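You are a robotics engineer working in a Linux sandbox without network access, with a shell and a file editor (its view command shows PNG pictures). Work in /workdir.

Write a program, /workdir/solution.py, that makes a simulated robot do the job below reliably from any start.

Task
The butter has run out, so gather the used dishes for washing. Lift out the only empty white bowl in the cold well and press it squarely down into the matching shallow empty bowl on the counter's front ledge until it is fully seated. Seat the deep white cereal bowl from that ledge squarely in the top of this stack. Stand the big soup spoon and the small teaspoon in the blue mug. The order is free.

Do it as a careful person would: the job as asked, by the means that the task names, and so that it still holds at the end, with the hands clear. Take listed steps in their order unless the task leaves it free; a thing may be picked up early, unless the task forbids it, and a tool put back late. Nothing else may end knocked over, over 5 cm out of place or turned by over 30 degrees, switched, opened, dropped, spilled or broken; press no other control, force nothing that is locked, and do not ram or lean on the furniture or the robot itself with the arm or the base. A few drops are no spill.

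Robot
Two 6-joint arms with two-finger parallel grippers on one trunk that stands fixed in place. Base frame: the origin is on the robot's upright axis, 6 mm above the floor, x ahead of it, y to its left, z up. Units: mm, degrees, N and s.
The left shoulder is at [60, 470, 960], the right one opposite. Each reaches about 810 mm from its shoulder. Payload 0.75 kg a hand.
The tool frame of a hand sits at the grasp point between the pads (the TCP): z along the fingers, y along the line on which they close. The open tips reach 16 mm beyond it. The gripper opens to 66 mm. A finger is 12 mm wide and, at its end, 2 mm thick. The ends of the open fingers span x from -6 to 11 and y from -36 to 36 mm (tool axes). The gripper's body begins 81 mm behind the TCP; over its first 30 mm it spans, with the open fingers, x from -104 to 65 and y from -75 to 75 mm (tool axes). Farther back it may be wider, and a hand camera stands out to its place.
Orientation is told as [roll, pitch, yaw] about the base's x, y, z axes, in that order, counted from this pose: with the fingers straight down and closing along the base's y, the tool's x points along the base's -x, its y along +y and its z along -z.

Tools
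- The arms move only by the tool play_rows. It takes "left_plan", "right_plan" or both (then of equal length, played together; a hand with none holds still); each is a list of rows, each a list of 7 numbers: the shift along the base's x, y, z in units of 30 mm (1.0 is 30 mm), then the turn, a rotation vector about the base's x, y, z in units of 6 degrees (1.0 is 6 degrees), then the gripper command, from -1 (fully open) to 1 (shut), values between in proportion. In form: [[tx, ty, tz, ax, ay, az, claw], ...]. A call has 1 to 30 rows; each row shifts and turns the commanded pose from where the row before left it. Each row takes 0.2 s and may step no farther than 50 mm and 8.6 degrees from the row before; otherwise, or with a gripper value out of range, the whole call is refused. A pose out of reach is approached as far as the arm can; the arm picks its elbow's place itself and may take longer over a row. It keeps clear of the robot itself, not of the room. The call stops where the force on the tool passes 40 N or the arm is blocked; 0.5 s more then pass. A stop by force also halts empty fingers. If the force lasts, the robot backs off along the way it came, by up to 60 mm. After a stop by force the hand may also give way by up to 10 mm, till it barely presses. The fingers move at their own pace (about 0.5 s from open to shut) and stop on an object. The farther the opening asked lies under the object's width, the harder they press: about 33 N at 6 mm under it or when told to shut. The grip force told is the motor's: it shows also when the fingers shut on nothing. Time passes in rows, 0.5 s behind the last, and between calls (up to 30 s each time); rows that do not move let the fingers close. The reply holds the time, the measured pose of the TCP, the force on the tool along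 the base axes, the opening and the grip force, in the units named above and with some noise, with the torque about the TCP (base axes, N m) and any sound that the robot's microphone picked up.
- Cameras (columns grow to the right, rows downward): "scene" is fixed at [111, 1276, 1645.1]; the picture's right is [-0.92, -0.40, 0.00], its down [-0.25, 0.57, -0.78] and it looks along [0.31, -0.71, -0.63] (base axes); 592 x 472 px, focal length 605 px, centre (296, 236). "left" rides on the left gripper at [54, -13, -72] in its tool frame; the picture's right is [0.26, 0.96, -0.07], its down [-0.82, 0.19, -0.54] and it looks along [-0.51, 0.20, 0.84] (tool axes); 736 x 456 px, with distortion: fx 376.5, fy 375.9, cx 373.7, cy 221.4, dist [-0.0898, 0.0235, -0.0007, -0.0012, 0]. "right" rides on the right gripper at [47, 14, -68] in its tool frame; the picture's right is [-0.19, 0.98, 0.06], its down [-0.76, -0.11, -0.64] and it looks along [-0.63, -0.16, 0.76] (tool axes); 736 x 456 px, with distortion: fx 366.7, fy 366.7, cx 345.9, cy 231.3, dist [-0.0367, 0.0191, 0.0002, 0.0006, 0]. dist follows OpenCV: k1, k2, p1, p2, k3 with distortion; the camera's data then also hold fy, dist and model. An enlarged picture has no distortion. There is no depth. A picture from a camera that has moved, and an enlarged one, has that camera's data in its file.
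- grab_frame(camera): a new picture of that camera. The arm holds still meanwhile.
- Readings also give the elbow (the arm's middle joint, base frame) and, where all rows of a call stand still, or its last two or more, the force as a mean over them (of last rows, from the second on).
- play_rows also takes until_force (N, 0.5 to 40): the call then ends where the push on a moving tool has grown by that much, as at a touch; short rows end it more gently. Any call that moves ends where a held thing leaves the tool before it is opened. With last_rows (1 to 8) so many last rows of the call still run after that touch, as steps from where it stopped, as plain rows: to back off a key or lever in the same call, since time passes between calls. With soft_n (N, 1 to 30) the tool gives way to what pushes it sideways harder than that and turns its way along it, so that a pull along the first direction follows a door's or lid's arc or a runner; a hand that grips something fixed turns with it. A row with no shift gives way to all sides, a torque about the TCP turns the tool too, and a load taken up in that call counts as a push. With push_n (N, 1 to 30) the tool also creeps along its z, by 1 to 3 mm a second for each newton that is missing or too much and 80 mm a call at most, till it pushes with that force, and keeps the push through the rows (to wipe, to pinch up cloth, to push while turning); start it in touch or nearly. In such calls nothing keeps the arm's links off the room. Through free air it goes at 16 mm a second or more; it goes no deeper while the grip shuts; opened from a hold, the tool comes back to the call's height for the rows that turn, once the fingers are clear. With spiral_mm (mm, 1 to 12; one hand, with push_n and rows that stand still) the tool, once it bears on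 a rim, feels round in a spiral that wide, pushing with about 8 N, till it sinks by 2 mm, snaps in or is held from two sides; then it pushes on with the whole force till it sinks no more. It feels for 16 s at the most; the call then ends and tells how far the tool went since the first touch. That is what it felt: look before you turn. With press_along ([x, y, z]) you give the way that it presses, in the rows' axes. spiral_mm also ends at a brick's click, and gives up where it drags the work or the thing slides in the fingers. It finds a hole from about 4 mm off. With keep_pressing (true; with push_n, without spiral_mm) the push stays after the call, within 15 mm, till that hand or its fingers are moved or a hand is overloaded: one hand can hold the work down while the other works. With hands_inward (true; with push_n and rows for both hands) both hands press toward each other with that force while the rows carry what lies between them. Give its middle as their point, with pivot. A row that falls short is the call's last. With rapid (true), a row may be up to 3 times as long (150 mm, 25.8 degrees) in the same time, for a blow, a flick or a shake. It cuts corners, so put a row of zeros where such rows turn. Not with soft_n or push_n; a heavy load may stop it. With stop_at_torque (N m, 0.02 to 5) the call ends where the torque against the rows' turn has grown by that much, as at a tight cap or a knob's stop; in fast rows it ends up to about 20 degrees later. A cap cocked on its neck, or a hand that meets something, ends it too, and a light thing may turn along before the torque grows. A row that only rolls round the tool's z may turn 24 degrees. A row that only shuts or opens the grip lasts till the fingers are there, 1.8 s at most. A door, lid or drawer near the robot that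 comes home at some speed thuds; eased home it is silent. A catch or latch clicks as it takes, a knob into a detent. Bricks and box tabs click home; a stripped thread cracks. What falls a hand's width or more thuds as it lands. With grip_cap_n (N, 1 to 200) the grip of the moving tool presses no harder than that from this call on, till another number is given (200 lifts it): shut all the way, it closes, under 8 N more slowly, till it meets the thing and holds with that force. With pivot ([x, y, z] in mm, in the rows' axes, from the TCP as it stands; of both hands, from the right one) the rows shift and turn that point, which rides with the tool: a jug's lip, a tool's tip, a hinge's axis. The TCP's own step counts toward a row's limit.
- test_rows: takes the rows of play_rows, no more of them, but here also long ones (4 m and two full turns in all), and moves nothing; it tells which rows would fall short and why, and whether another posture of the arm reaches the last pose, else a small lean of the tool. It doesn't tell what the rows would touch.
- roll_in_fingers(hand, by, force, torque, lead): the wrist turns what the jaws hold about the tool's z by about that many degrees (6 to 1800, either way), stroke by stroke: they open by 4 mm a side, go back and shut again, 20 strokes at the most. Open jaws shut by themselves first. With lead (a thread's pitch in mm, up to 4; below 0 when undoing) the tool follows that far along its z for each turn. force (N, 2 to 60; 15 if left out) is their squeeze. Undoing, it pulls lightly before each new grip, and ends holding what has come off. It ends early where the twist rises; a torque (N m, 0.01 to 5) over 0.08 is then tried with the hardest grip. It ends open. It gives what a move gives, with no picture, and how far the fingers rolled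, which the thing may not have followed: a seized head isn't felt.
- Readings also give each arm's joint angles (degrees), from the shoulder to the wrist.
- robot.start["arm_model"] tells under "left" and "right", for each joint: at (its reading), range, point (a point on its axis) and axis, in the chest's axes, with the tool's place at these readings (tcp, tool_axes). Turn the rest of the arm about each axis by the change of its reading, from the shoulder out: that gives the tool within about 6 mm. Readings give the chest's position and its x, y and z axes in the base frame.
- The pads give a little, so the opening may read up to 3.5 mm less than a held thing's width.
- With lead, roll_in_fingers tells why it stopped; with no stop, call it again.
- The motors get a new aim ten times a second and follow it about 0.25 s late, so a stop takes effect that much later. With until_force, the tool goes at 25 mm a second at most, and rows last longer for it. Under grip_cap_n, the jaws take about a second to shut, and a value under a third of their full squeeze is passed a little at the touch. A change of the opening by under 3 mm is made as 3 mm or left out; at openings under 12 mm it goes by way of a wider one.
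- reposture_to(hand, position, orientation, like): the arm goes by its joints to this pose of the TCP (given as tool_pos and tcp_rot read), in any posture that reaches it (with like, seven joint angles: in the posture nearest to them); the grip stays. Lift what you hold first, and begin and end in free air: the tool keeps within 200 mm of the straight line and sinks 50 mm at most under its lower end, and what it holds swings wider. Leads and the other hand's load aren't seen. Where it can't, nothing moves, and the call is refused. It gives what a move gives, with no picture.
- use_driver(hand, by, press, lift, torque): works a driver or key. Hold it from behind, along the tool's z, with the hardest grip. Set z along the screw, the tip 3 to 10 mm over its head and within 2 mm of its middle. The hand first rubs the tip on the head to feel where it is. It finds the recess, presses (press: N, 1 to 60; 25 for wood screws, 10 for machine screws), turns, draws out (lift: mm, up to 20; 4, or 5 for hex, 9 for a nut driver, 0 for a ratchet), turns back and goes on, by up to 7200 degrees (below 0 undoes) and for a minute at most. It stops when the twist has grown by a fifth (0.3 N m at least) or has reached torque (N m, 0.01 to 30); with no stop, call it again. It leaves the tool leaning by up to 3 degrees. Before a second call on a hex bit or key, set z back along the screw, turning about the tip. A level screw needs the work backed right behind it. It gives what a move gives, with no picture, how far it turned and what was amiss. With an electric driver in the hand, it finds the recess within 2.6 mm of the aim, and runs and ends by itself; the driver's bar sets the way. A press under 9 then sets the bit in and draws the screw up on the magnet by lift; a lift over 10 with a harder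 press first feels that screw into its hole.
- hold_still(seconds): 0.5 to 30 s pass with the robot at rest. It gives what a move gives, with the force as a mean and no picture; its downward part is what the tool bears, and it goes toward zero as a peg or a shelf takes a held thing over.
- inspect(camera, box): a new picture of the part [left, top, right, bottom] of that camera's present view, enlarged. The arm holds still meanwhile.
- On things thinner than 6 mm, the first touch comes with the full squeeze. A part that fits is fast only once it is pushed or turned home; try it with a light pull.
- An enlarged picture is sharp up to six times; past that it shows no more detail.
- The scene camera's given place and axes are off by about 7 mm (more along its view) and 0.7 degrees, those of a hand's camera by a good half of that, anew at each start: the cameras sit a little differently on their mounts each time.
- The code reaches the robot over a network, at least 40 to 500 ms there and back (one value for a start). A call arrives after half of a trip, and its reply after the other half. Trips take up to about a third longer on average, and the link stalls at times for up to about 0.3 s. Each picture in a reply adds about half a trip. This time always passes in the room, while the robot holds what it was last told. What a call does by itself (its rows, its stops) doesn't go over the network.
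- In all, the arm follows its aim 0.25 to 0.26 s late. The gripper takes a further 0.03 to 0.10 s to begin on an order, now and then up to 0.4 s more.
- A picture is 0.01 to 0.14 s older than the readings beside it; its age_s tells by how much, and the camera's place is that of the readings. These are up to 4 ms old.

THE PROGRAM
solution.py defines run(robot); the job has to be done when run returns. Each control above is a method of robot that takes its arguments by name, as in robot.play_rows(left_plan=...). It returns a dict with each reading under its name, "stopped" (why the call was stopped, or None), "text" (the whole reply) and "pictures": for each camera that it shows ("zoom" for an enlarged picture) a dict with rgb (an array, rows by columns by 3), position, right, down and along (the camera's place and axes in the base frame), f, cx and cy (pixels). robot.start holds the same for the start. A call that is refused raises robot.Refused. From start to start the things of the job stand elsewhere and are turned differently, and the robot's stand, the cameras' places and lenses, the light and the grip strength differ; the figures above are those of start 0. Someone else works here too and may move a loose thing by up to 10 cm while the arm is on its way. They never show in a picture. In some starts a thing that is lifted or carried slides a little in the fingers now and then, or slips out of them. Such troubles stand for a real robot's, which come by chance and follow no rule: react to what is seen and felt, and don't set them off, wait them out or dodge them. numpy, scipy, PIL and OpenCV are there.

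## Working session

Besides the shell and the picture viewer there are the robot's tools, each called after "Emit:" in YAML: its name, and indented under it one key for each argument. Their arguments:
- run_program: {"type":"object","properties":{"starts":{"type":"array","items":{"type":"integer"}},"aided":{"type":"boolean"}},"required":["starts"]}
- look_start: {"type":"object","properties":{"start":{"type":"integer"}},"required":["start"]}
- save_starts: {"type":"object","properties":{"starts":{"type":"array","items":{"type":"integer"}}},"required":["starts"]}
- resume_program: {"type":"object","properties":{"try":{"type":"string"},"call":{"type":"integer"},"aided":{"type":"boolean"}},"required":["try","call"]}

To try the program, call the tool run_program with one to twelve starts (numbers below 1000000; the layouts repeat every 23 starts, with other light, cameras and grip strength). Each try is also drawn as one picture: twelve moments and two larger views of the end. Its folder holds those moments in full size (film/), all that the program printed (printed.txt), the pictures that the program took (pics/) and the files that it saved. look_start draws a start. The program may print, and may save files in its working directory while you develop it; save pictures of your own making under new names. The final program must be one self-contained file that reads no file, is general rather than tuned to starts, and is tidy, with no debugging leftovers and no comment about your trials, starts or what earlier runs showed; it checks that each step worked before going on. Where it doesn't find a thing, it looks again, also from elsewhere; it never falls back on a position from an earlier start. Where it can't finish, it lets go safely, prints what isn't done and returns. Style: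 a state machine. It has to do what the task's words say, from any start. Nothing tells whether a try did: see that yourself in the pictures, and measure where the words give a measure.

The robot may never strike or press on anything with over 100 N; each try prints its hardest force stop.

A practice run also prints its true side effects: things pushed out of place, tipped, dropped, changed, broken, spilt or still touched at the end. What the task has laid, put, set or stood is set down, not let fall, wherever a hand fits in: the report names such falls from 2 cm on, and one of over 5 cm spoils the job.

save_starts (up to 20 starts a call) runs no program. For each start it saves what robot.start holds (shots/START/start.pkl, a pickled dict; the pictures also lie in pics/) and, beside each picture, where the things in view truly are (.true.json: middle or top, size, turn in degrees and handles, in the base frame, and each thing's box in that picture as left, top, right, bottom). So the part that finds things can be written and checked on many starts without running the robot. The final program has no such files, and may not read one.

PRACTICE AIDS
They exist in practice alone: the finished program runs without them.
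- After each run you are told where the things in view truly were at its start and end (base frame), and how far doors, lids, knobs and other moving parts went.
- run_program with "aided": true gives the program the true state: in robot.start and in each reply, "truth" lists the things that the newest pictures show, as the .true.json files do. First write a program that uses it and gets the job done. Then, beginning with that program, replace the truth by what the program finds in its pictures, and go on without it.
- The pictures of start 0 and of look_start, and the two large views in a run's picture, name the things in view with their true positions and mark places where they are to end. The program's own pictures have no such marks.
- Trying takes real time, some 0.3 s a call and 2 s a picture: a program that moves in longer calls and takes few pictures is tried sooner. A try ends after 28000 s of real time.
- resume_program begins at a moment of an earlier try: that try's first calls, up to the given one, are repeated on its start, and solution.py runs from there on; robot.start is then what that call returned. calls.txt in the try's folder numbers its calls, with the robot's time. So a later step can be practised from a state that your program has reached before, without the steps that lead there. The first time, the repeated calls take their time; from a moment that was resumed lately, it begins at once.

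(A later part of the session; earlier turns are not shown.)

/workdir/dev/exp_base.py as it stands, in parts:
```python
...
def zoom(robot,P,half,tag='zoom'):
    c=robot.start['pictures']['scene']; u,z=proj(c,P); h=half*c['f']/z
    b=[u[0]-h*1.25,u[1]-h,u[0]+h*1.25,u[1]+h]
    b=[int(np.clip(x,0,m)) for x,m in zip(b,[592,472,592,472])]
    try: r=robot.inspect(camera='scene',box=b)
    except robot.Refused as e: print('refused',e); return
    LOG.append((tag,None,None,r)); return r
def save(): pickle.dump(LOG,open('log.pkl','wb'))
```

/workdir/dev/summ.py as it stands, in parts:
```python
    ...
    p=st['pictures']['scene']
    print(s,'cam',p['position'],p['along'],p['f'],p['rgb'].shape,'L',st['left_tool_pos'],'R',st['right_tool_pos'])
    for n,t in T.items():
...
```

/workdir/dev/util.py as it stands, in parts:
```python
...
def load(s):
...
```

```bash
cd /workdir/runs/003_start4; ls . pics film | tr '\n' ' '; cut -c1-700 printed.txt | grep -v '^right_' | head -100; head -5 calls.txt
```

```text
.: calls.txt film film.png log.pkl pics printed.txt solution.py  film: 00_0s.png 01_6s.png 02_6s.png 03_15s.png 04_20s.png 05_28s.png 06_28s.png 07_36s.png 08_41s.png 09_47s.png 10_47s.png 11_49s.png  pics: 000_left.json 000_left.png 000_right.json 000_right.png 000_scene.json 000_scene.png 001_zoom.json 001_zoom.png 002_zoom.json 002_zoom.png 003_zoom.json 003_zoom.png 004_zoom.json 004_zoom.png 005_zoom.json 005_zoom.png 010_left.json 010_left.png 011_zoom.json 011_zoom.png 013_left.json 013_left.png 014_zoom.json 014_zoom.png 017_left.json 017_left.png 018_zoom.json 018_zoom.png 020_left.json 020_left.png 023_left.json 023_left.png 025_left.json 025_left.png 027_left.json 027_left.png 030_left.json 030_left.png 032_left.json 032_left.png 034_left.json 034_left.png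 037_left.json 037_left.png 054_zoom.json 054_zoom.png /workdir/runs/003_start4 ['Refused', 'start']
{'stopped': None, 'text': '2.81 times; it has an f, cx and cy of its own', '2.81 times; it has an f, cx and cy of its own': '', 'truth': '..', 'pictures': '..'}
{'position': array([1114.1,  448. , 1646.8]), 'right': array([-0.4,  0.9,  0. ]), 'down': array([ 0.6,  0.3, -0.7]), 'along': array([-0.7, -0.3, -0.7]), 'f': 1406.8, 'cx': 235.7, 'cy': -190.1, 'age_s': 0.073, 'rgb': (472, 592, 3)}
go t 3.3 cmd [ 450.  300. 1100.] d [-3.6  0.8 -2.6] drot [ 0.1  0.4 -0. ] F [-18.8, 7.7, -9.5] gap 65.9 0.0 q [ 24.  14.   0.  64.   0. 103.  24.] None []
time: 3.3
left_tool_pos: [446.4, 300.8, 1097.4]
left_tcp_rot: [0.4, 0.9, -0.1]
left_force: [-18.8, 7.7, -9.5]
left_moment: [0.14, 0.13, 0.1]
left_finger_gap: 65.9
left_grasp_force: 0.0
left_joint angles: [23.6, 14.3, 0.0, 64.0, 0.0, 102.8, 23.5]
left_elbow: [181.0, 417.0, 1236.2]
left joints allow a turn about the tool's z of: [190.0, -150.0]
chest position: [0.0, -0.0, 959.9]
chest axes: [[1.0, 0.0, 0.0], [0.0, 1.0, 0.0], [0.0, 0.0, 1.0]]
go t 4.8 cmd [ 450.  300. 1100.] d [-2.5  0.7 -2.6] drot [ 0.1  0.4 -0. ] F [-19.4, 6.9, -12.0] gap 65.9 0.1 q [ 24.  14.   0.  64.   0. 103.  24.] None []
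go t 6.4 cmd [ 450.  300. 1100.] d [-2.5  0.7 -2.6] drot [ 0.1  0.4 -0. ] F [-19.5, 7.3, -11.5] gap 65.9 0.0 q [ 24.  14.   0.  64.   0. 103.  24.] None []
taken ['stopped', 'text', 'taken', 'truth', 'pictures']
go t 10.6 cmd [ 450.  300. 1100.] d [-1.9 -0.4 -2.2] drot [ 0.9  0.4 -0.3] F [-8.7, 2.7, -5.1] gap 65.9 0.1 q [ 24.  14.   0.  64.  -1. 103. 114.] None []
go t 15.0 cmd [ 600.  300. 1100.] d [  2.4  -3.7 -22.1] drot [ 0.6  2.  -0.2] F [20.1, -11.2, 4.8] gap 65.9 0.1 q [ 27.  17.   0.  76. -36.  51.  50.] None []
go t 18.5 cmd [ 450.  300. 1100.] d [-1.4  0.1 -3.9] drot [0.1 0.3 0.1] F [-15.0, 6.2, -11.0] gap 0.0 21.8 q [ 24.  14.   0.  64.   0. 102.  24.] None []
go t 20.5 cmd [ 450.  350. 1050.] d [ 0.2 -0.2  3.9] drot [-0.2 -0.9  0.4] F [2.7, -2.4, 5.6] gap 0.0 22.8 q [ 16.  16.   0.  71.   3. 102.  16.] None []
go t 22.0 cmd [ 500.  380. 1100.] d [-14.9  -7.3 -14.6] drot [-0.2 -2.4  0.3] F [-29.1, 5.1, -14.9] gap 0.0 22.5 q [ 11.  32.   0.  40.   4. 125.  13.] None []
go t 24.9 cmd [ 400.  200. 1150.] d [-10.8  -7.3 -21. ] drot [-1.1 -1.2  0.3] F [-12.8, 12.0, -15.6] gap 0.0 22.5 q [ 39.  26.   0.  40.   2. 123.  11.] None []
go t 28.1 cmd [ 600.  330. 1050.] d [-18.2  -7.5 -17. ] drot [-0.2 -2.2 -0.5] F [-29.5, 8.1, -11.6] gap 0.0 23.3 q [ 16.  44.   0.  27.  -0. 107.  15.] None []
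go t 30.4 cmd [680. 315. 980.] d [-13.5  -6.9 -22.6] drot [-0.  -2.1 -0.2] F [15.2, -4.9, 6.1] gap 0.0 22.9 q [16. 54.  0. 25. -5. 85. 16.] None []
go t 32.1 cmd [700. 315. 960.] d [-16.1  -8.9 -38.1] drot [-0.1 -0.4  0. ] F [33.1, -9.7, 4.2] gap 0.0 22.5 q [15. 53.  0. 33. -2. 73.  5.] None []
go t 35.5 cmd [ 450.  300. 1100.] d [-11.   -9.  -24.1] drot [ 0.3 -2.  -0.3] F [19.5, -9.5, 6.5] gap 0.0 22.1 q [26. 11.  0. 73. -1. 94. 25.] None []
go t 36.8 cmd [ 452.  300. 1100.] d [-13.4  -9.  -24.1] drot [ 0.3 -2.  -0.3] F [4.9, -2.0, -2.0] gap 0.0 23.0 q [26. 11.  0. 73. -1. 94. 25.] None []
go t 37.6 cmd [ 454.  300. 1100.] d [-15.7  -8.5 -22.1] drot [ 0.3 -1.9 -0.2] F [-9.5, 3.8, -10.6] gap 0.0 22.3 q [26. 11.  0. 73. -1. 95. 25.] None []
go t 38.5 cmd [ 456.  300. 1100.] d [-16.6  -7.5 -20. ] drot [ 0.1 -2.2 -0.2] F [-11.9, 4.6, -11.0] gap 0.0 21.8 q [26. 11.  0. 72. -1. 95. 25.] None []
go t 39.4 cmd [ 456.  302. 1100.] d [-15.3  -7.3 -19.6] drot [ 0.1 -2.2 -0.1] F [-10.3, 2.7, -9.9] gap 0.0 22.5 q [25. 11.  0. 72. -1. 95. 25.] None []
go t 40.3 cmd [ 456.  304. 1100.] d [-14.6  -7.8 -19.7] drot [ 0.1 -2.2 -0.1] F [-3.3, 0.9, -4.3] gap 0.0 22.5 q [25. 11.  0. 72. -1. 95. 25.] None []
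go t 41.1 cmd [ 456.  306. 1100.] d [-13.8  -8.2 -19.6] drot [ 0.1 -2.1 -0.1] F [1.7, -1.4, 0.5] gap 0.0 22.4 q [25. 11.  0. 72. -1. 95. 24.] None []
go t 42.0 cmd [ 456.  306. 1102.] d [-14.   -8.1 -21.6] drot [ 0.1 -2.1 -0.1] F [-2.5, 0.8, -6.4] gap 0.0 23.2 q [25. 11.  0. 72. -1. 95. 24.] None []
go t 43.0 cmd [ 456.  306. 1104.] d [-14.9  -7.7 -21.9] drot [ 0.2 -1.9 -0.1] F [-9.9, 3.6, -11.0] gap 0.0 22.3 q [25. 11.  0. 72. -1. 96. 24.] None []
go t 43.9 cmd [ 456.  306. 1106.] d [-14.7  -7.5 -21.7] drot [ 0.2 -2.  -0.1] F [-10.0, 4.2, -10.2] gap 0.0 22.2 q [25. 11.  0. 72. -1. 96. 24.] None []
go t 44.7 cmd [ 456.  306. 1108.] d [-15.   -7.5 -20.8] drot [ 0.1 -2.1 -0.1] F [-11.0, 4.6, -11.0] gap 0.0 22.7 q [25. 11.  0. 71. -1. 96. 24.] None []
go t 45.6 cmd [ 456.  306. 1106.] d [-14.5  -7.3 -18.7] drot [ 0.1 -2.1 -0.1] F [-1.5, -0.2, -0.6] gap 0.0 22.3 q [25. 11.  0. 71. -1. 96. 24.] None []
go t 46.5 cmd [ 456.  306. 1104.] d [-13.2  -7.9 -16.7] drot [-0.1 -2.5 -0.1] F [8.7, -4.6, 7.5] gap 0.0 22.8 q [25. 11.  0. 71. -1. 96. 24.] None []
go t 47.4 cmd [ 456.  306. 1102.] d [-12.7  -8.3 -17. ] drot [-0.1 -2.6 -0.2] F [10.0, -5.3, 8.3] gap 0.0 22.0 q [25. 11.  0. 71. -1. 96. 24.] None []
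go t 48.3 cmd [ 456.  306. 1100.] d [-12.7  -8.  -15.6] drot [-0.1 -2.6 -0.2] F [10.3, -5.1, 8.9] gap 0.0 22.4 q [25. 11.  0. 72. -1. 95. 24.] None []
{'position': array([ 394.7,  281.3, 1153.6]), 'right': array([-0.2,  1. , -0. ]), 'down': array([0.8, 0.2, 0.6]), 'along': array([ 0.6,  0.1, -0.8]), 'f': 813.6, 'cx': 401.2, 'cy': 292.4, 'age_s': 0.031, 'rgb': (454, 736, 3)}
{'stopped': None, 'text': 'left hand would fall short: row 4, 5, 6, 7, 8, 9, 10, 11, 12 (row 4: the arm is stretched; short by 10.0 mm and 0.0 degrees; no clear posture reaches the last pose from here)', 'left hand would fall short': 'row 4, 5, 6, 7, 8, 9, 10, 11, 12 (row 4: the arm is stretched; short by 10.0 mm and 0.0 degrees; no clear posture reaches the last pose from here)', 'truth': [{'name': 'butter bowl', 'centre': [715.0, 315.0, 800.0], 'size': [147.0, 145.0, 50.0], 'yaw': -91.0, 'tilt': 0, 'foot_top_z': [775.0, 825.0]}, {'name': 'spare bowl', 'top': [500.0, 294.0, 915.0], 'size': [59.0, 59.0], 'yaw': -97.0}, {'name': 'cereal bowl', 'centre': [518.0, 474.0, 943.0], 'size': [150.0, 
1 0.1 s inspect
2 0.4 s inspect
3 0.7 s inspect
4 0.9 s inspect
5 1.2 s inspect
```

```bash
cd /workdir; cat > dev/mont.py <<'E'
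import sys
from PIL import Image, ImageDraw
import numpy as np
def mont(files,out,cols=3,w=None,gamma=1.0):
    ims=[Image.open(f).convert('RGB') if isinstance(f,str) else Image.fromarray(f) for f in files]
    w=w or ims[0].width
    ims=[i.resize((w,int(i.height*w/i.width)),Image.LANCZOS) for i in ims]
    h=max(i.height for i in ims)
    M=Image.new('RGB',(w*min(cols,len(ims)),h*((len(ims)+cols-1)//cols)))
    for k,i in enumerate(ims):
        if gamma!=1: i=Image.fromarray((255*(np.array(i)/255.)**gamma).astype(np.uint8))
        if isinstance(files[k],str): ImageDraw.Draw(i).text((3,3),files[k].split('/')[-1],fill=(0,255,0))
        M.paste(i,((k%cols)*w,(k//cols)*h))
    M.save(out)
if __name__=='__main__':
    mont(sys.argv[5:],sys.argv[1],int(sys.argv[2]),int(sys.argv[3]),float(sys.argv[4]))
E
cd runs/003_start4/pics; python3 /workdir/dev/mont.py /workdir/view/a.png 3 560 0.6 001_zoom.png 002_zoom.png 003_zoom.png 004_zoom.png 005_zoom.png 011_zoom.png 014_zoom.png 018_zoom.png 054_zoom.png;  python3 /workdir/dev/mont.py /workdir/view/b.png 3 520 1 010_left.png 017_left.png 020_left.png 023_left.png 025_left.png 027_left.png 030_left.png 032_left.png 034_left.png
```

```text
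(no output)
```

View /workdir/view/a.png

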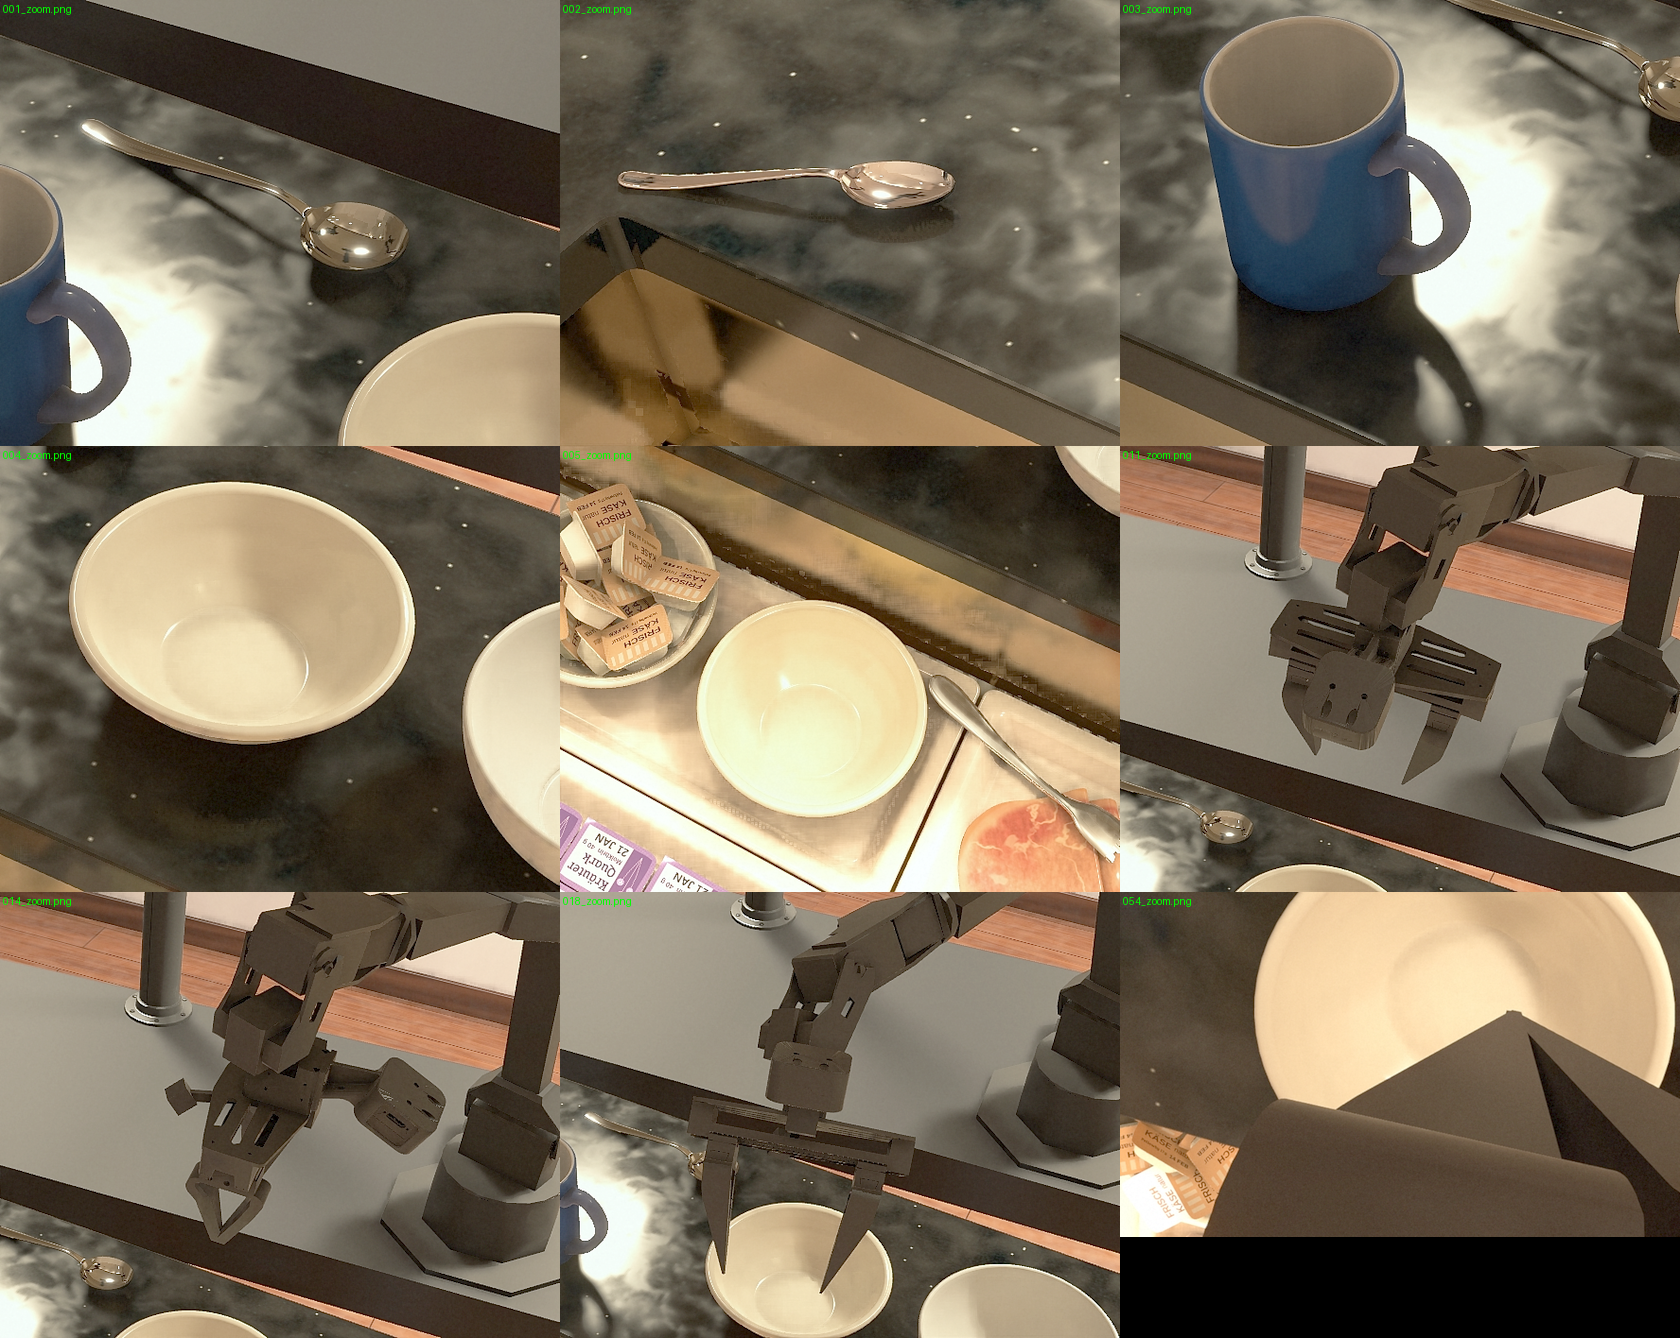

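View /workdir/view/b.png

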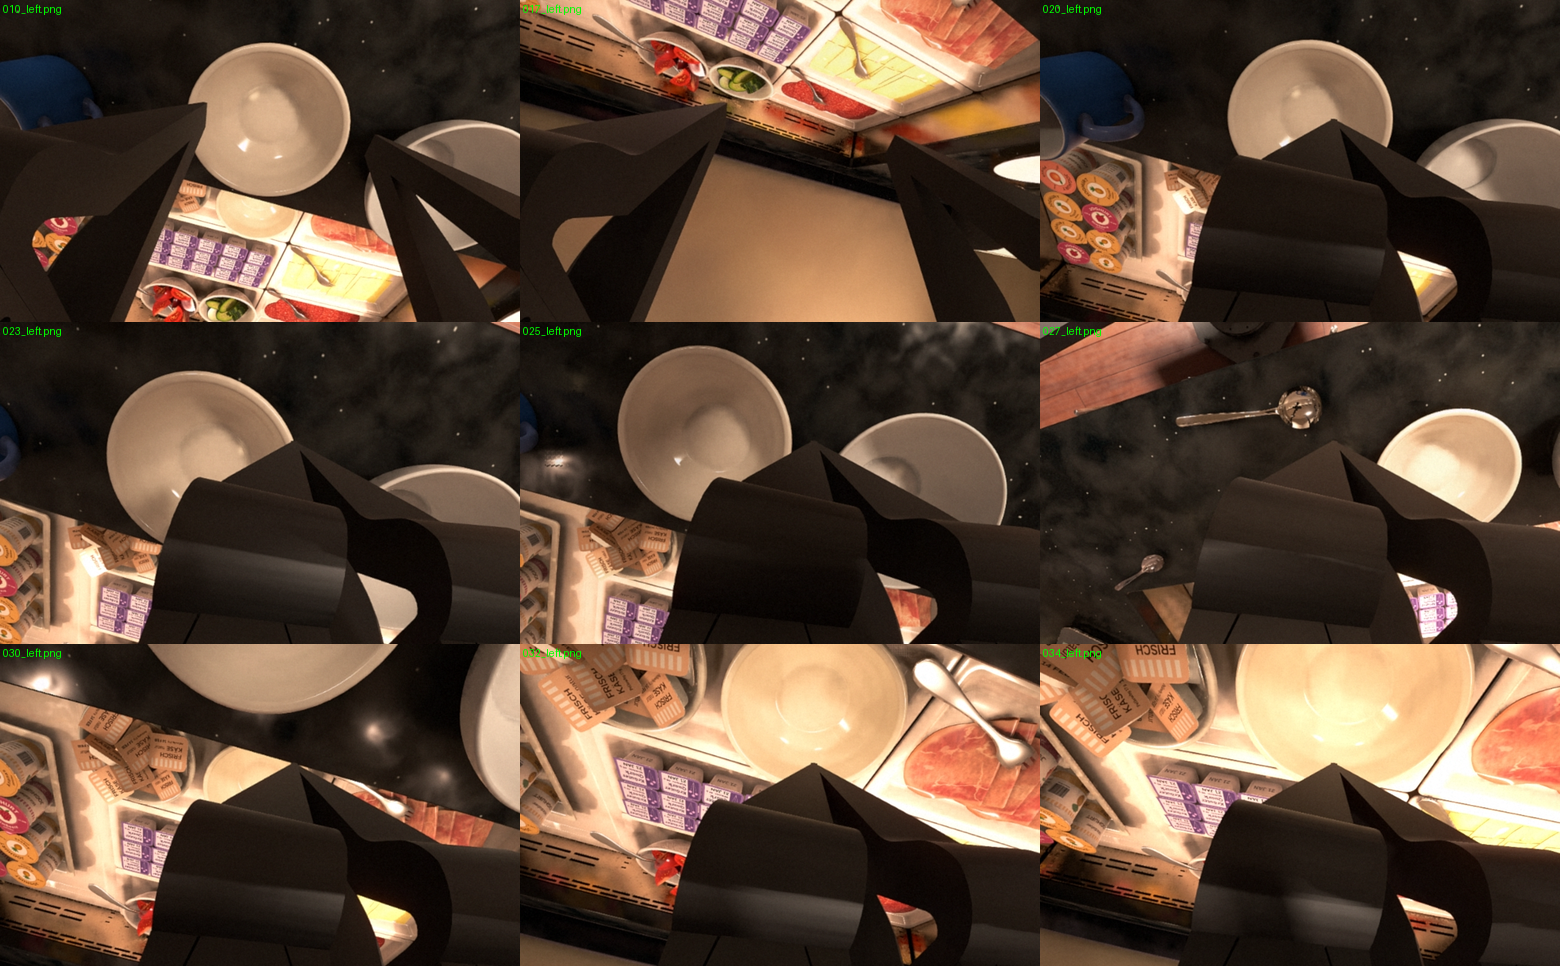

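```bash
cd /workdir; cat > dev/core0.py <<'E'
import numpy as np, cv2
from scipy.spatial.transform import Rotation
UP=np.array([0.,0,1])
FINGERS_DOWN=np.diag([-1.,1,-1])
def unit(v):
    v=np.asarray(v,float); return v/np.linalg.norm(v,axis=-1,keepdims=True)
def turn(v): return cv2.Rodrigues(np.radians(np.asarray(v,float)))[0]
def turn_of(R): return np.degrees(Rotation.from_matrix(R).as_rotvec())
def from_rpy(r): return Rotation.from_euler('xyz',r,degrees=True).as_matrix()@FINGERS_DOWN
def rx(a): return turn([a,0,0])
def ry(a): return turn([0,a,0])
def rz(a): return turn([0,0,a])
FLANGE=np.array([[0,0,1.],[0,1,0],[-1,0,0]])
class Kin:
    def __init__(s,start,side):
        m=start['arm_model'][side]; P=np.array(m['point'])
        s.shoulder=P[1]+start['chest position']
        s.upper=np.linalg.norm(P[3]-P[1]); s.fore=np.linalg.norm(P[5]-P[3]); s.hand=np.linalg.norm(np.array(m['tcp'])-P[5])
        s.sign=np.array([-1,1,1,-1,1,-1.]) if side=='left' else np.ones(6)
        s.range=np.array(m['range'])[[0,1,3,4,5,6]]
        s.bend=np.degrees(np.arctan2(60,300))
    def joints(s,reading): return np.array(reading)[[0,1,3,4,5,6]]*s.sign
    def fk(s,q):
        R=rz(q[0]); e=s.shoulder+R@ry(q[1]+s.bend)@[0,0,s.upper]
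        R=R@ry(q[1]+q[2]-90); w=e+R[:,0]*s.fore
        R=R@rx(q[3])@ry(q[4])@rx(q[5])@FLANGE
        return w+R[:,2]*s.hand,R,e,w
    def ik(s,p,R,flip=False):
        w=p-R[:,2]*s.hand-s.shoulder; d=np.linalg.norm(w)
        if d>s.upper+s.fore-1: return None
        q0=np.degrees(np.arctan2(w[1],w[0])); el=np.degrees(np.arcsin(w[2]/d))
        a=np.degrees(np.arccos((s.upper**2+d*d-s.fore**2)/(2*s.upper*d)))
        b=np.degrees(np.arccos((s.fore**2+d*d-s.upper**2)/(2*s.fore*d)))
        q1=90-el-a-s.bend; q2=90+b-el-q1
        M=(rz(q0)@ry(b-el)).T@R@FLANGE.T
        k=-1 if flip else 1
        q4=k*np.degrees(np.arccos(np.clip(M[0,0],-1,1)))
        q3=np.degrees(np.arctan2(k*M[1,0],-k*M[2,0])); q5=np.degrees(np.arctan2(k*M[0,1],k*M[0,2]))
        return np.array([q0,q1,q2,q3,q4,q5])
    def margin(s,q): return -99 if q is None else min((q-s.range[:,0]).min(),(s.range[:,1]-q).min())
class Cam:
    def __init__(s,p):
        s.rgb=p['rgb']; s.C=np.array(p['position'],float)
        u,_,vt=np.linalg.svd(np.column_stack([p['right'],p['down'],p['along']])); s.R=u@vt
        s.f=np.array([p['f'],p.get('fy',p['f'])]); s.c=np.array([p['cx'],p['cy']])-0.5
        s.dist=np.array(p.get('dist',np.zeros(5)),float)
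    def proj(s,P):
        X=(np.asarray(P,float)-s.C)@s.R
        z=np.maximum(X[...,2],1e-3); x=X[...,0]/z; y=X[...,1]/z
        k1,k2,p1,p2,k3=s.dist; r2=np.minimum(x*x+y*y,3)
        g=1+r2*(k1+r2*(k2+r2*k3))
        return np.stack([x*g+2*p1*x*y+p2*(r2+2*x*x),y*g+p1*(r2+2*y*y)+2*p2*x*y],-1)*s.f+s.c
    def ray(s,uv):
        K=np.array([[s.f[0],0,s.c[0]],[0,s.f[1],s.c[1]],[0,0,1]])
        n=cv2.undistortPoints(np.array(uv,float).reshape(-1,1,2),K,s.dist).reshape(-1,2)
        return unit(np.column_stack([n,np.ones(len(n))]))@s.R.T
    def hit(s,uv,z):
        d=s.ray(uv); return s.C+d*((z-s.C[2])/d[:,2:])
    def sample(s,P,img=None):
        uv=s.proj(P).astype(np.float32)
        return cv2.remap(s.rgb if img is None else img,uv[...,0],uv[...,1],cv2.INTER_LINEAR)
E
cat > dev/t1.py <<'E'
from core0 import *; import pickle; from util import *
from mont import mont
np.set_printoptions(precision=2,suppress=True,linewidth=200)
st,T=load(4); L=pickle.load(open('../runs/003_start4/log.pkl','rb'))
k=Kin(st,'left'); print(k.upper,k.fore,k.hand)
for tag,p,R,r in L:
    if tag=='go':
        q=k.joints(r['left_joint angles']); P,Rr,_,_=k.fk(q); Rm=from_rpy(r['left_tcp_rot'])
        print(P-r['left_tool_pos'],turn_of(Rr@Rm.T),k.ik(np.array(r['left_tool_pos']),Rm)-q)
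        if r['time']>25: break
for s in [5,13]:
    st,T=load(s); k=Kin(st,'right'); print(k.ik(np.array(st['right_tool_pos']),from_rpy(st['right_tcp_rot']))-k.joints(st['right_joint angles']))
ims=[]
for s in [4,9,13,14,1,6]:
    st,T=load(s); c=Cam(st['pictures']['scene'])
    ax=[t for t in T.values() if 'switch' in t['name']]
    a=np.array(ax[0]['axis']) if ax else np.array([0.03,1,0]); v=unit(a); u=np.cross(v,UP)
    o=np.array(T['butter bowl']['centre']); o[2]=T['mug']['foot_top_z'][0]
    U,V=np.meshgrid(np.arange(100,-450,-1.),np.arange(300,-800,-2.),indexing='ij')
    im=c.sample(o+U[...,None]*u+V[...,None]*v); im=(255*(im/255.)**.5).astype(np.uint8)
    for y in range(0,550,50): cv2.line(im,(0,y),(30,y),(0,255,0)); cv2.putText(im,str(100-y),(32,y+4),0,.4,(0,255,0))
    ims.append(im)
mont(ims,'../view/a.png',3)
E
cd dev; python3 t1.py
```

```text
305.81209917202426 300.00029999985 199.81206169798656
[ 0.41  0.21 -0.67] [0.04 0.11 0.  ] [-0.05 -0.13  0.05  0.01 -0.04 -0.05]
[ 0.41 -0.18 -0.63] [-0.    0.02  0.  ] [-0.   -0.09  0.    0.01  0.07  0.  ]
[ 0.41 -0.18 -0.63] [-0.    0.02  0.  ] [-0.   -0.09  0.    0.01  0.07  0.  ]
[ 0.45  0.02 -0.52] [ 0.01 -0.03 -0.05] [-0.02 -0.05 -0.03 -0.02  0.11 -0.07]
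[ 0.46 -0.1  -0.88] [0.05 0.07 0.03] [-0.   -0.15  0.08 -0.02 -0.03  0.02]
[ 0.2   0.04 -0.2 ] [ 0.06  0.07 -0.1 ] [-0.   -0.1   0.1  -0.03 -0.09 -0.11]
[-0.   -0.13 -0.7 ] [ 0.    0.12 -0.1 ] [ 0.01 -0.09 -0.02  0.02 -0.02 -0.09]
[ 0.41  0.29 -0.16] [ 0.01 -0.06 -0.04] [-0.03 -0.05  0.06 -0.05  0.04 -0.09]
[ 0.22 -0.3  -0.68] [-0.01  0.11 -0.02] [-0.02 -0.11  0.04  0.09 -0.01 -0.01]
[-0.02 -0.73 -1.05] [ 0.01  0.07 -0.07] [ 0.07 -0.05 -0.11  0.01  0.09  0.  ]Traceback (most recent call last):
  File "/workdir/dev/t1.py", line 12, in <module>
    st,T=load(s); k=Kin(st,'right'); print(k.ik(np.array(st['right_tool_pos']),from_rpy(st['right_tcp_rot']))-k.joints(st['right_joint angles']))
                                           ~~~~~~~~~~~~~~~~~~~~~~~~~~~~~~~~~~~~~~~~~~~~~~~~~~~~~~~~~~~~~~~~~~^~~~~~~~~~~~~~~~~~~~~~~~~~~~~~~~~~~
TypeError: unsupported operand type(s) for -: 'NoneType' and 'float'
```

View /workdir/view/a.png

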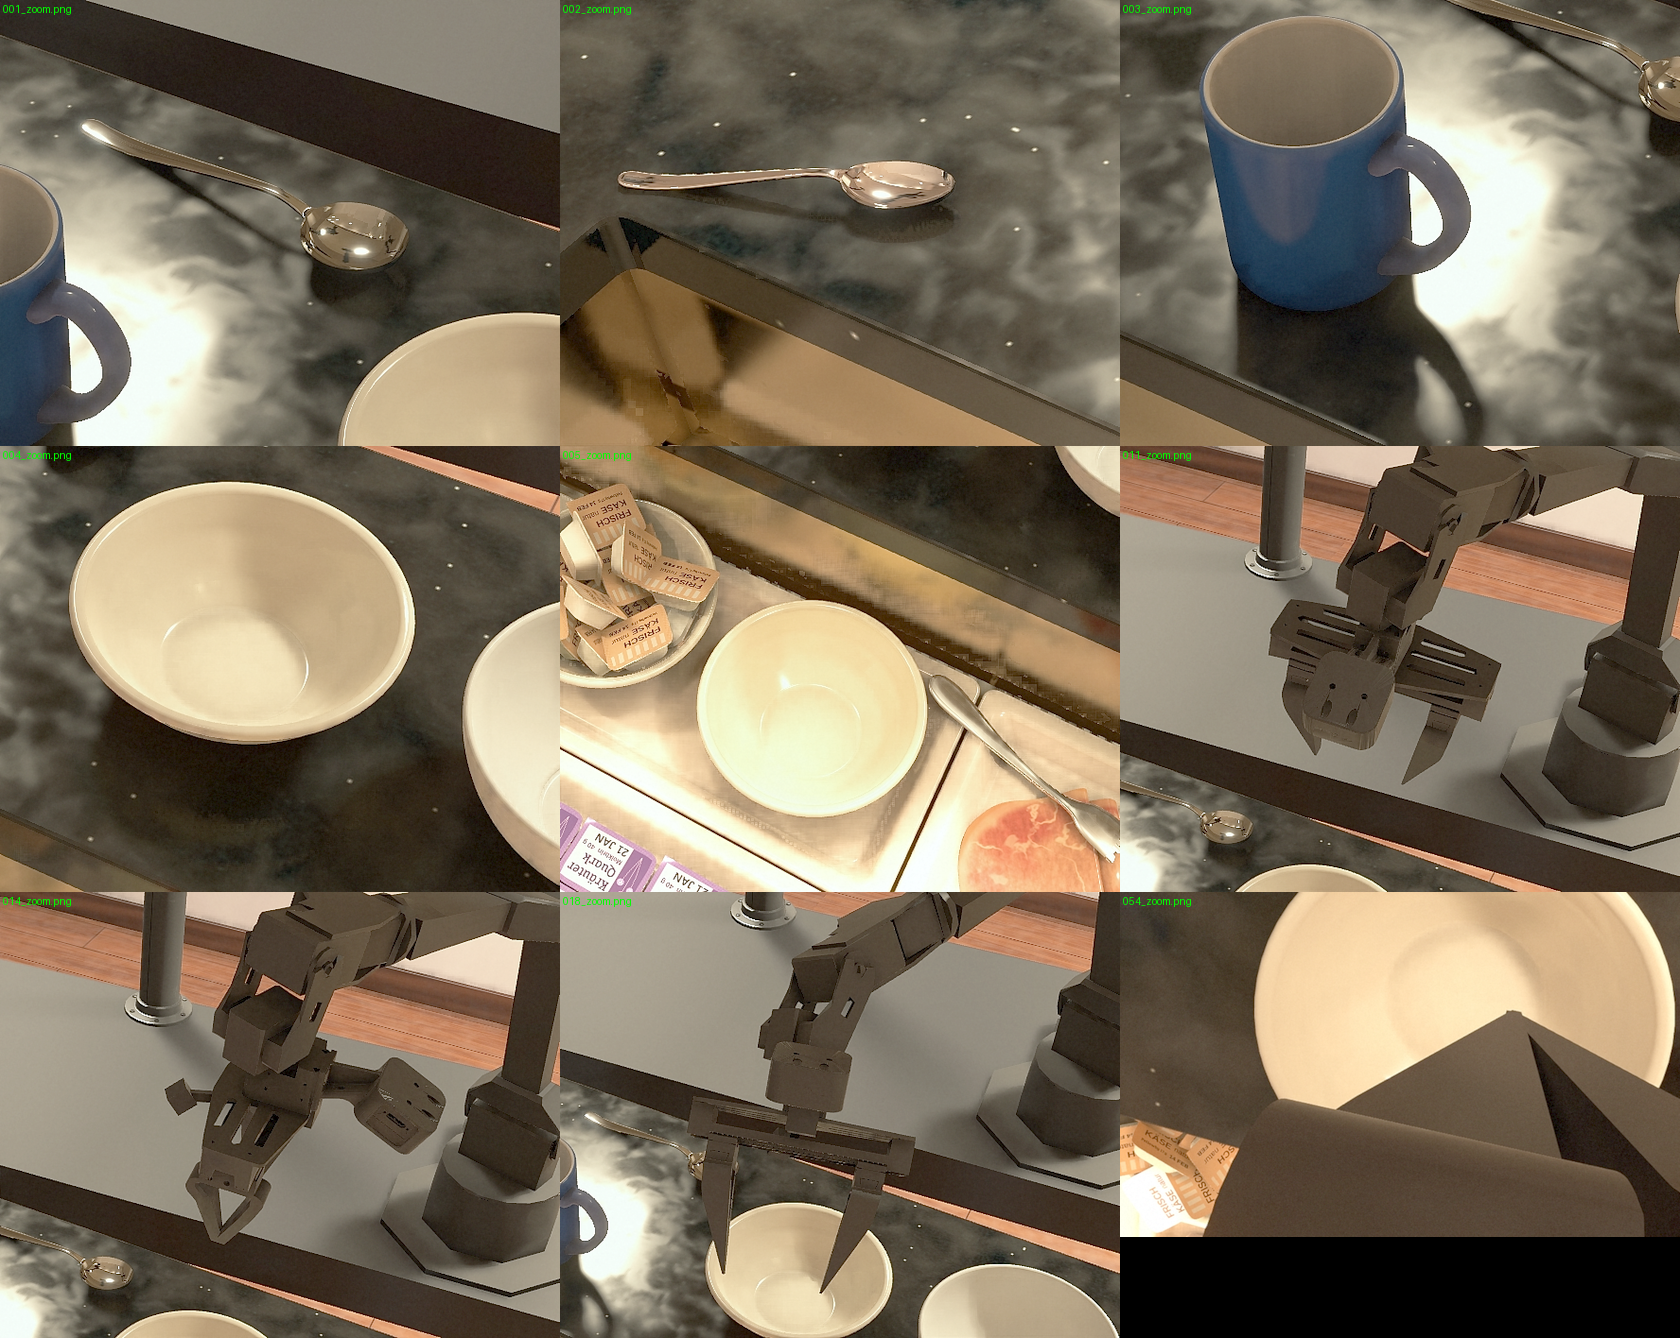

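```bash
cd /workdir/dev; sed -i "s/print(k.ik(np.array(st\['right_tool_pos'\]),from_rpy(st\['right_tcp_rot'\]))-k.joints(st\['right_joint angles'\]))/q=k.joints(st['right_joint angles']); print(k.upper,k.fore,k.hand,q,k.fk(q)[0]-st['right_tool_pos'],turn_of(k.fk(q)[1]@from_rpy(st['right_tcp_rot']).T))/" t1.py; python3 t1.py | tail -2
```

```text
305.852578867663 300.0099498350013 199.76058169719067 [ 62.4  44.4  10.9   0.  126.2  62.3] [-0.08  0.49 -0.79] [-0.03  0.1  -0.01]
305.81821397686565 300.0152996098699 199.71634885506992 [ 60.2  16.4  58.    0.  106.3  60. ] [-0.03  0.54  0.02] [-0.01  0.05  0.1 ]
```

View /workdir/view/a.png

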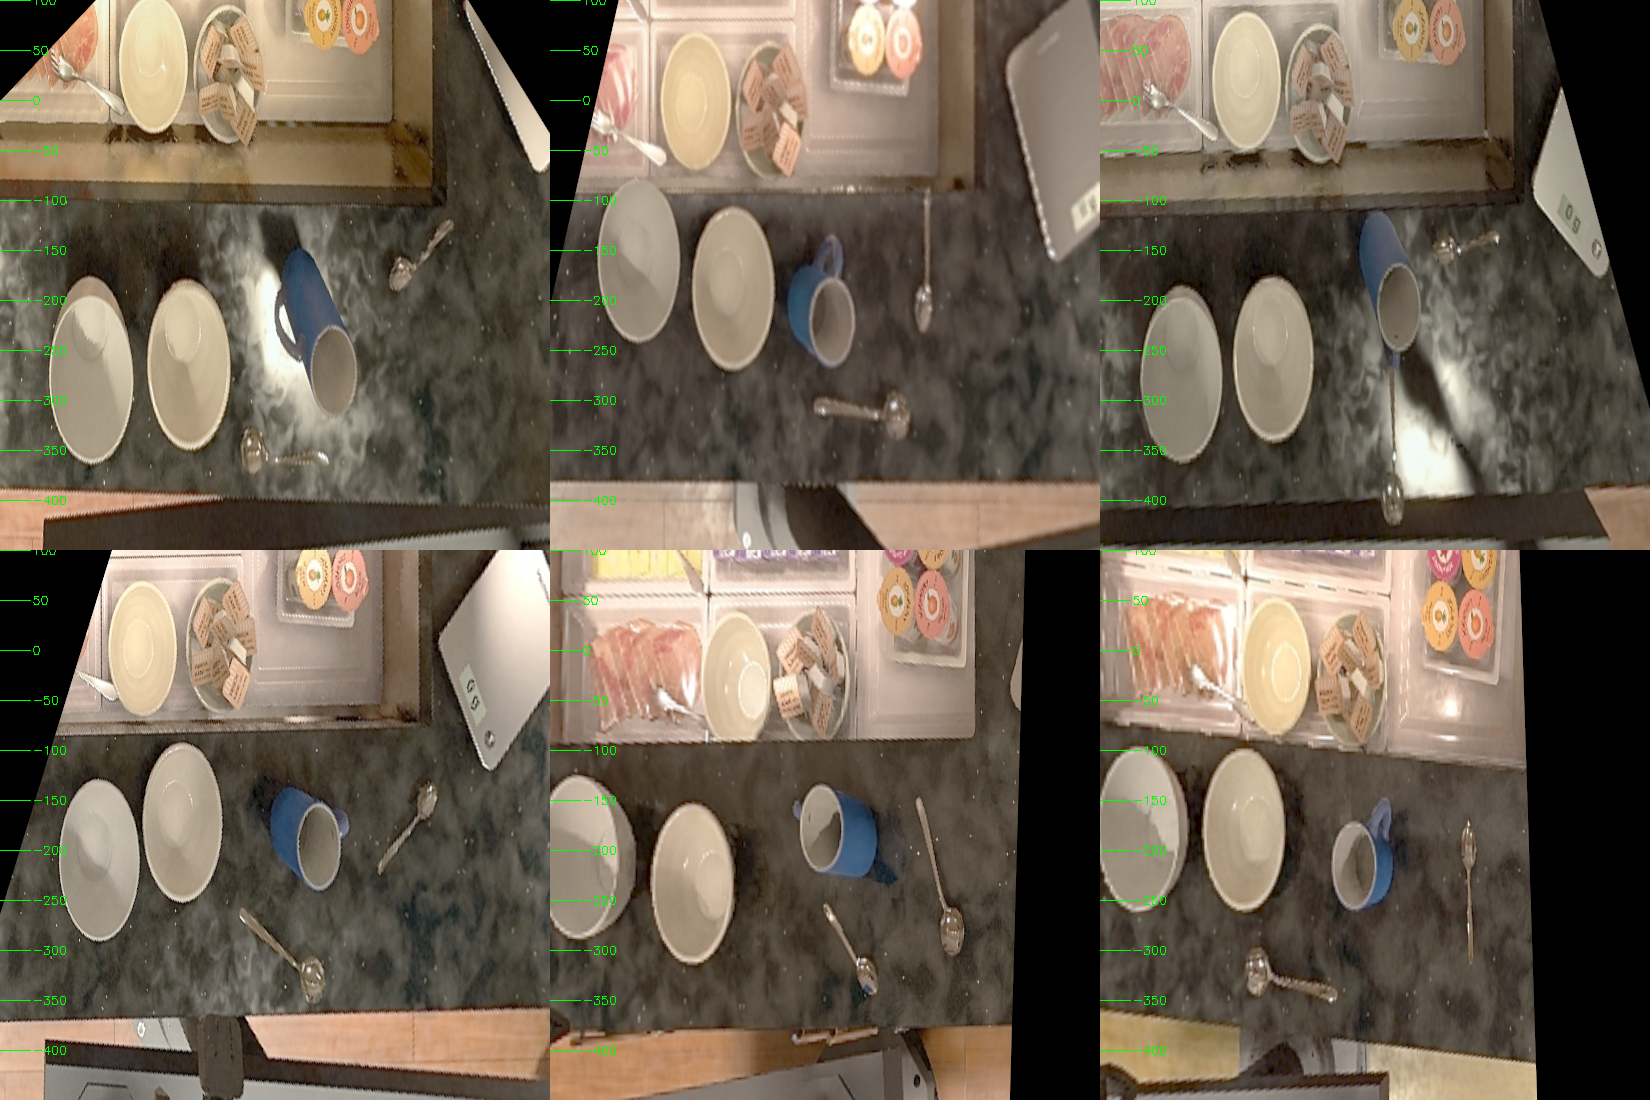

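```bash
cd /workdir; cat > dev/exp2.py <<'E'
def jmove(robot,h,k,last,q1,g=-1):
    q0=k.joints(last[h+'_joint angles'])
    n=int(np.ceil(np.abs(q1-q0).max()/3))+1
    Ps=[k.fk(q0+(q1-q0)*t)[:2] for t in np.linspace(0,1,n+1)]
    rows=[[float(x) for x in [*((b[0]-a[0])/30),*(turn_of(b[1]@a[1].T)/6),g]] for a,b in zip(Ps,Ps[1:])]+[[0,0,0,0,0,0,g]]*2
    while rows:
        r=robot.play_rows(**{h+'_plan':rows[:30]}); rows=rows[30:]
        if r['stopped']: print(r['stopped'])
    r.pop('truth',None)
    return r
def safe(k,q0,q1,zc):
    for t in np.linspace(0.1,1,15):
        p,R,e,w=k.fk(q0+(q1-q0)*t)
        P=p+np.array([[0,0,16],[65,0,-70],[-120,0,-85],[0,80,-81],[0,-80,-81]])@R.T
        if P[:,2].min()<zc+125 or P[:,0].min()<170: return False
    return True
def run(robot):
    T={}
    for t in robot.start['truth']:
        if 'centre' in t: T.setdefault(t['name'],t)
    sp=np.array(T['spare bowl']['centre']); zc=T['spare bowl']['foot_top_z'][0]
    h='left' if sp[1]>0 else 'right'
    k=Kin(robot.start,h); rng=np.random.default_rng(int(zc)); last=robot.start
    out=[]
    for n,hh in [('soup spoon',110),('teaspoon',100),('mug',90),('spare bowl',100),('cereal bowl',100),('butter bowl',120)]:
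        r=zoom(robot,T[n]['centre'],hh,n); out.append((n,None,r['pictures']['zoom']))
    cnt=0
    while cnt<36:
        tgt=sp+rng.uniform(-1,1,3)*[40,110,0]
        yaw=rng.uniform(-130,130)
        R=turn([rng.uniform(-35,35),rng.uniform(-35,20),0])@rz(yaw)@FINGERS_DOWN
        d=R@unit([-.35,0,1]); p=tgt-d*rng.uniform(230,360)-R@[50,0,-70]
        q=k.ik(p,R)
        if k.margin(q)<6 or q[2]<20 or q[4]<20 or not safe(k,k.joints(last[h+'_joint angles']),q,zc): continue
        last=jmove(robot,h,k,last,q); cnt+=1
        print(cnt,np.array(last[h+'_tool_pos'])-p,k.joints(last[h+'_joint angles'])-q)
        out.append(('view',last,robot.grab_frame(camera=h)['pictures'][h]))
    if zc==909:
        C=robot.start['pictures']['scene']['position']
        for mode in range(3):
            for _ in range(100000):
                p=np.array([rng.uniform(400,650),rng.uniform(100,450),rng.uniform(1050,1200)])
                v=unit(p-C); z=unit(np.cross(v,rng.normal(size=3)))
                if mode==0: y=v*rng.choice([-1,1]); x=np.cross(y,z)
                else: x=v*(1 if mode==1 else -1); y=np.cross(z,x)
                R=np.column_stack([x,y,z]); p=p+z*90; q=k.ik(p,R)
                u,_z=proj(robot.start['pictures']['scene'],p-z*90)
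                if 130<u[0]<460 and 110<u[1]<360 and k.margin(q)>6 and q[2]>20 and q[4]>15 and safe(k,k.joints(last[h+'_joint angles']),q,zc): break
            else: print('none',mode); continue
            last=jmove(robot,h,k,last,q)
            out.append(('grip',last,zoom(robot,p-z*90,150)['pictures']['zoom']))
    pickle.dump((h,T,out),open('cal.pkl','wb'))
E
cat dev/exp_base.py dev/core0.py dev/exp2.py > solution.py
```

```text
(no output)
```

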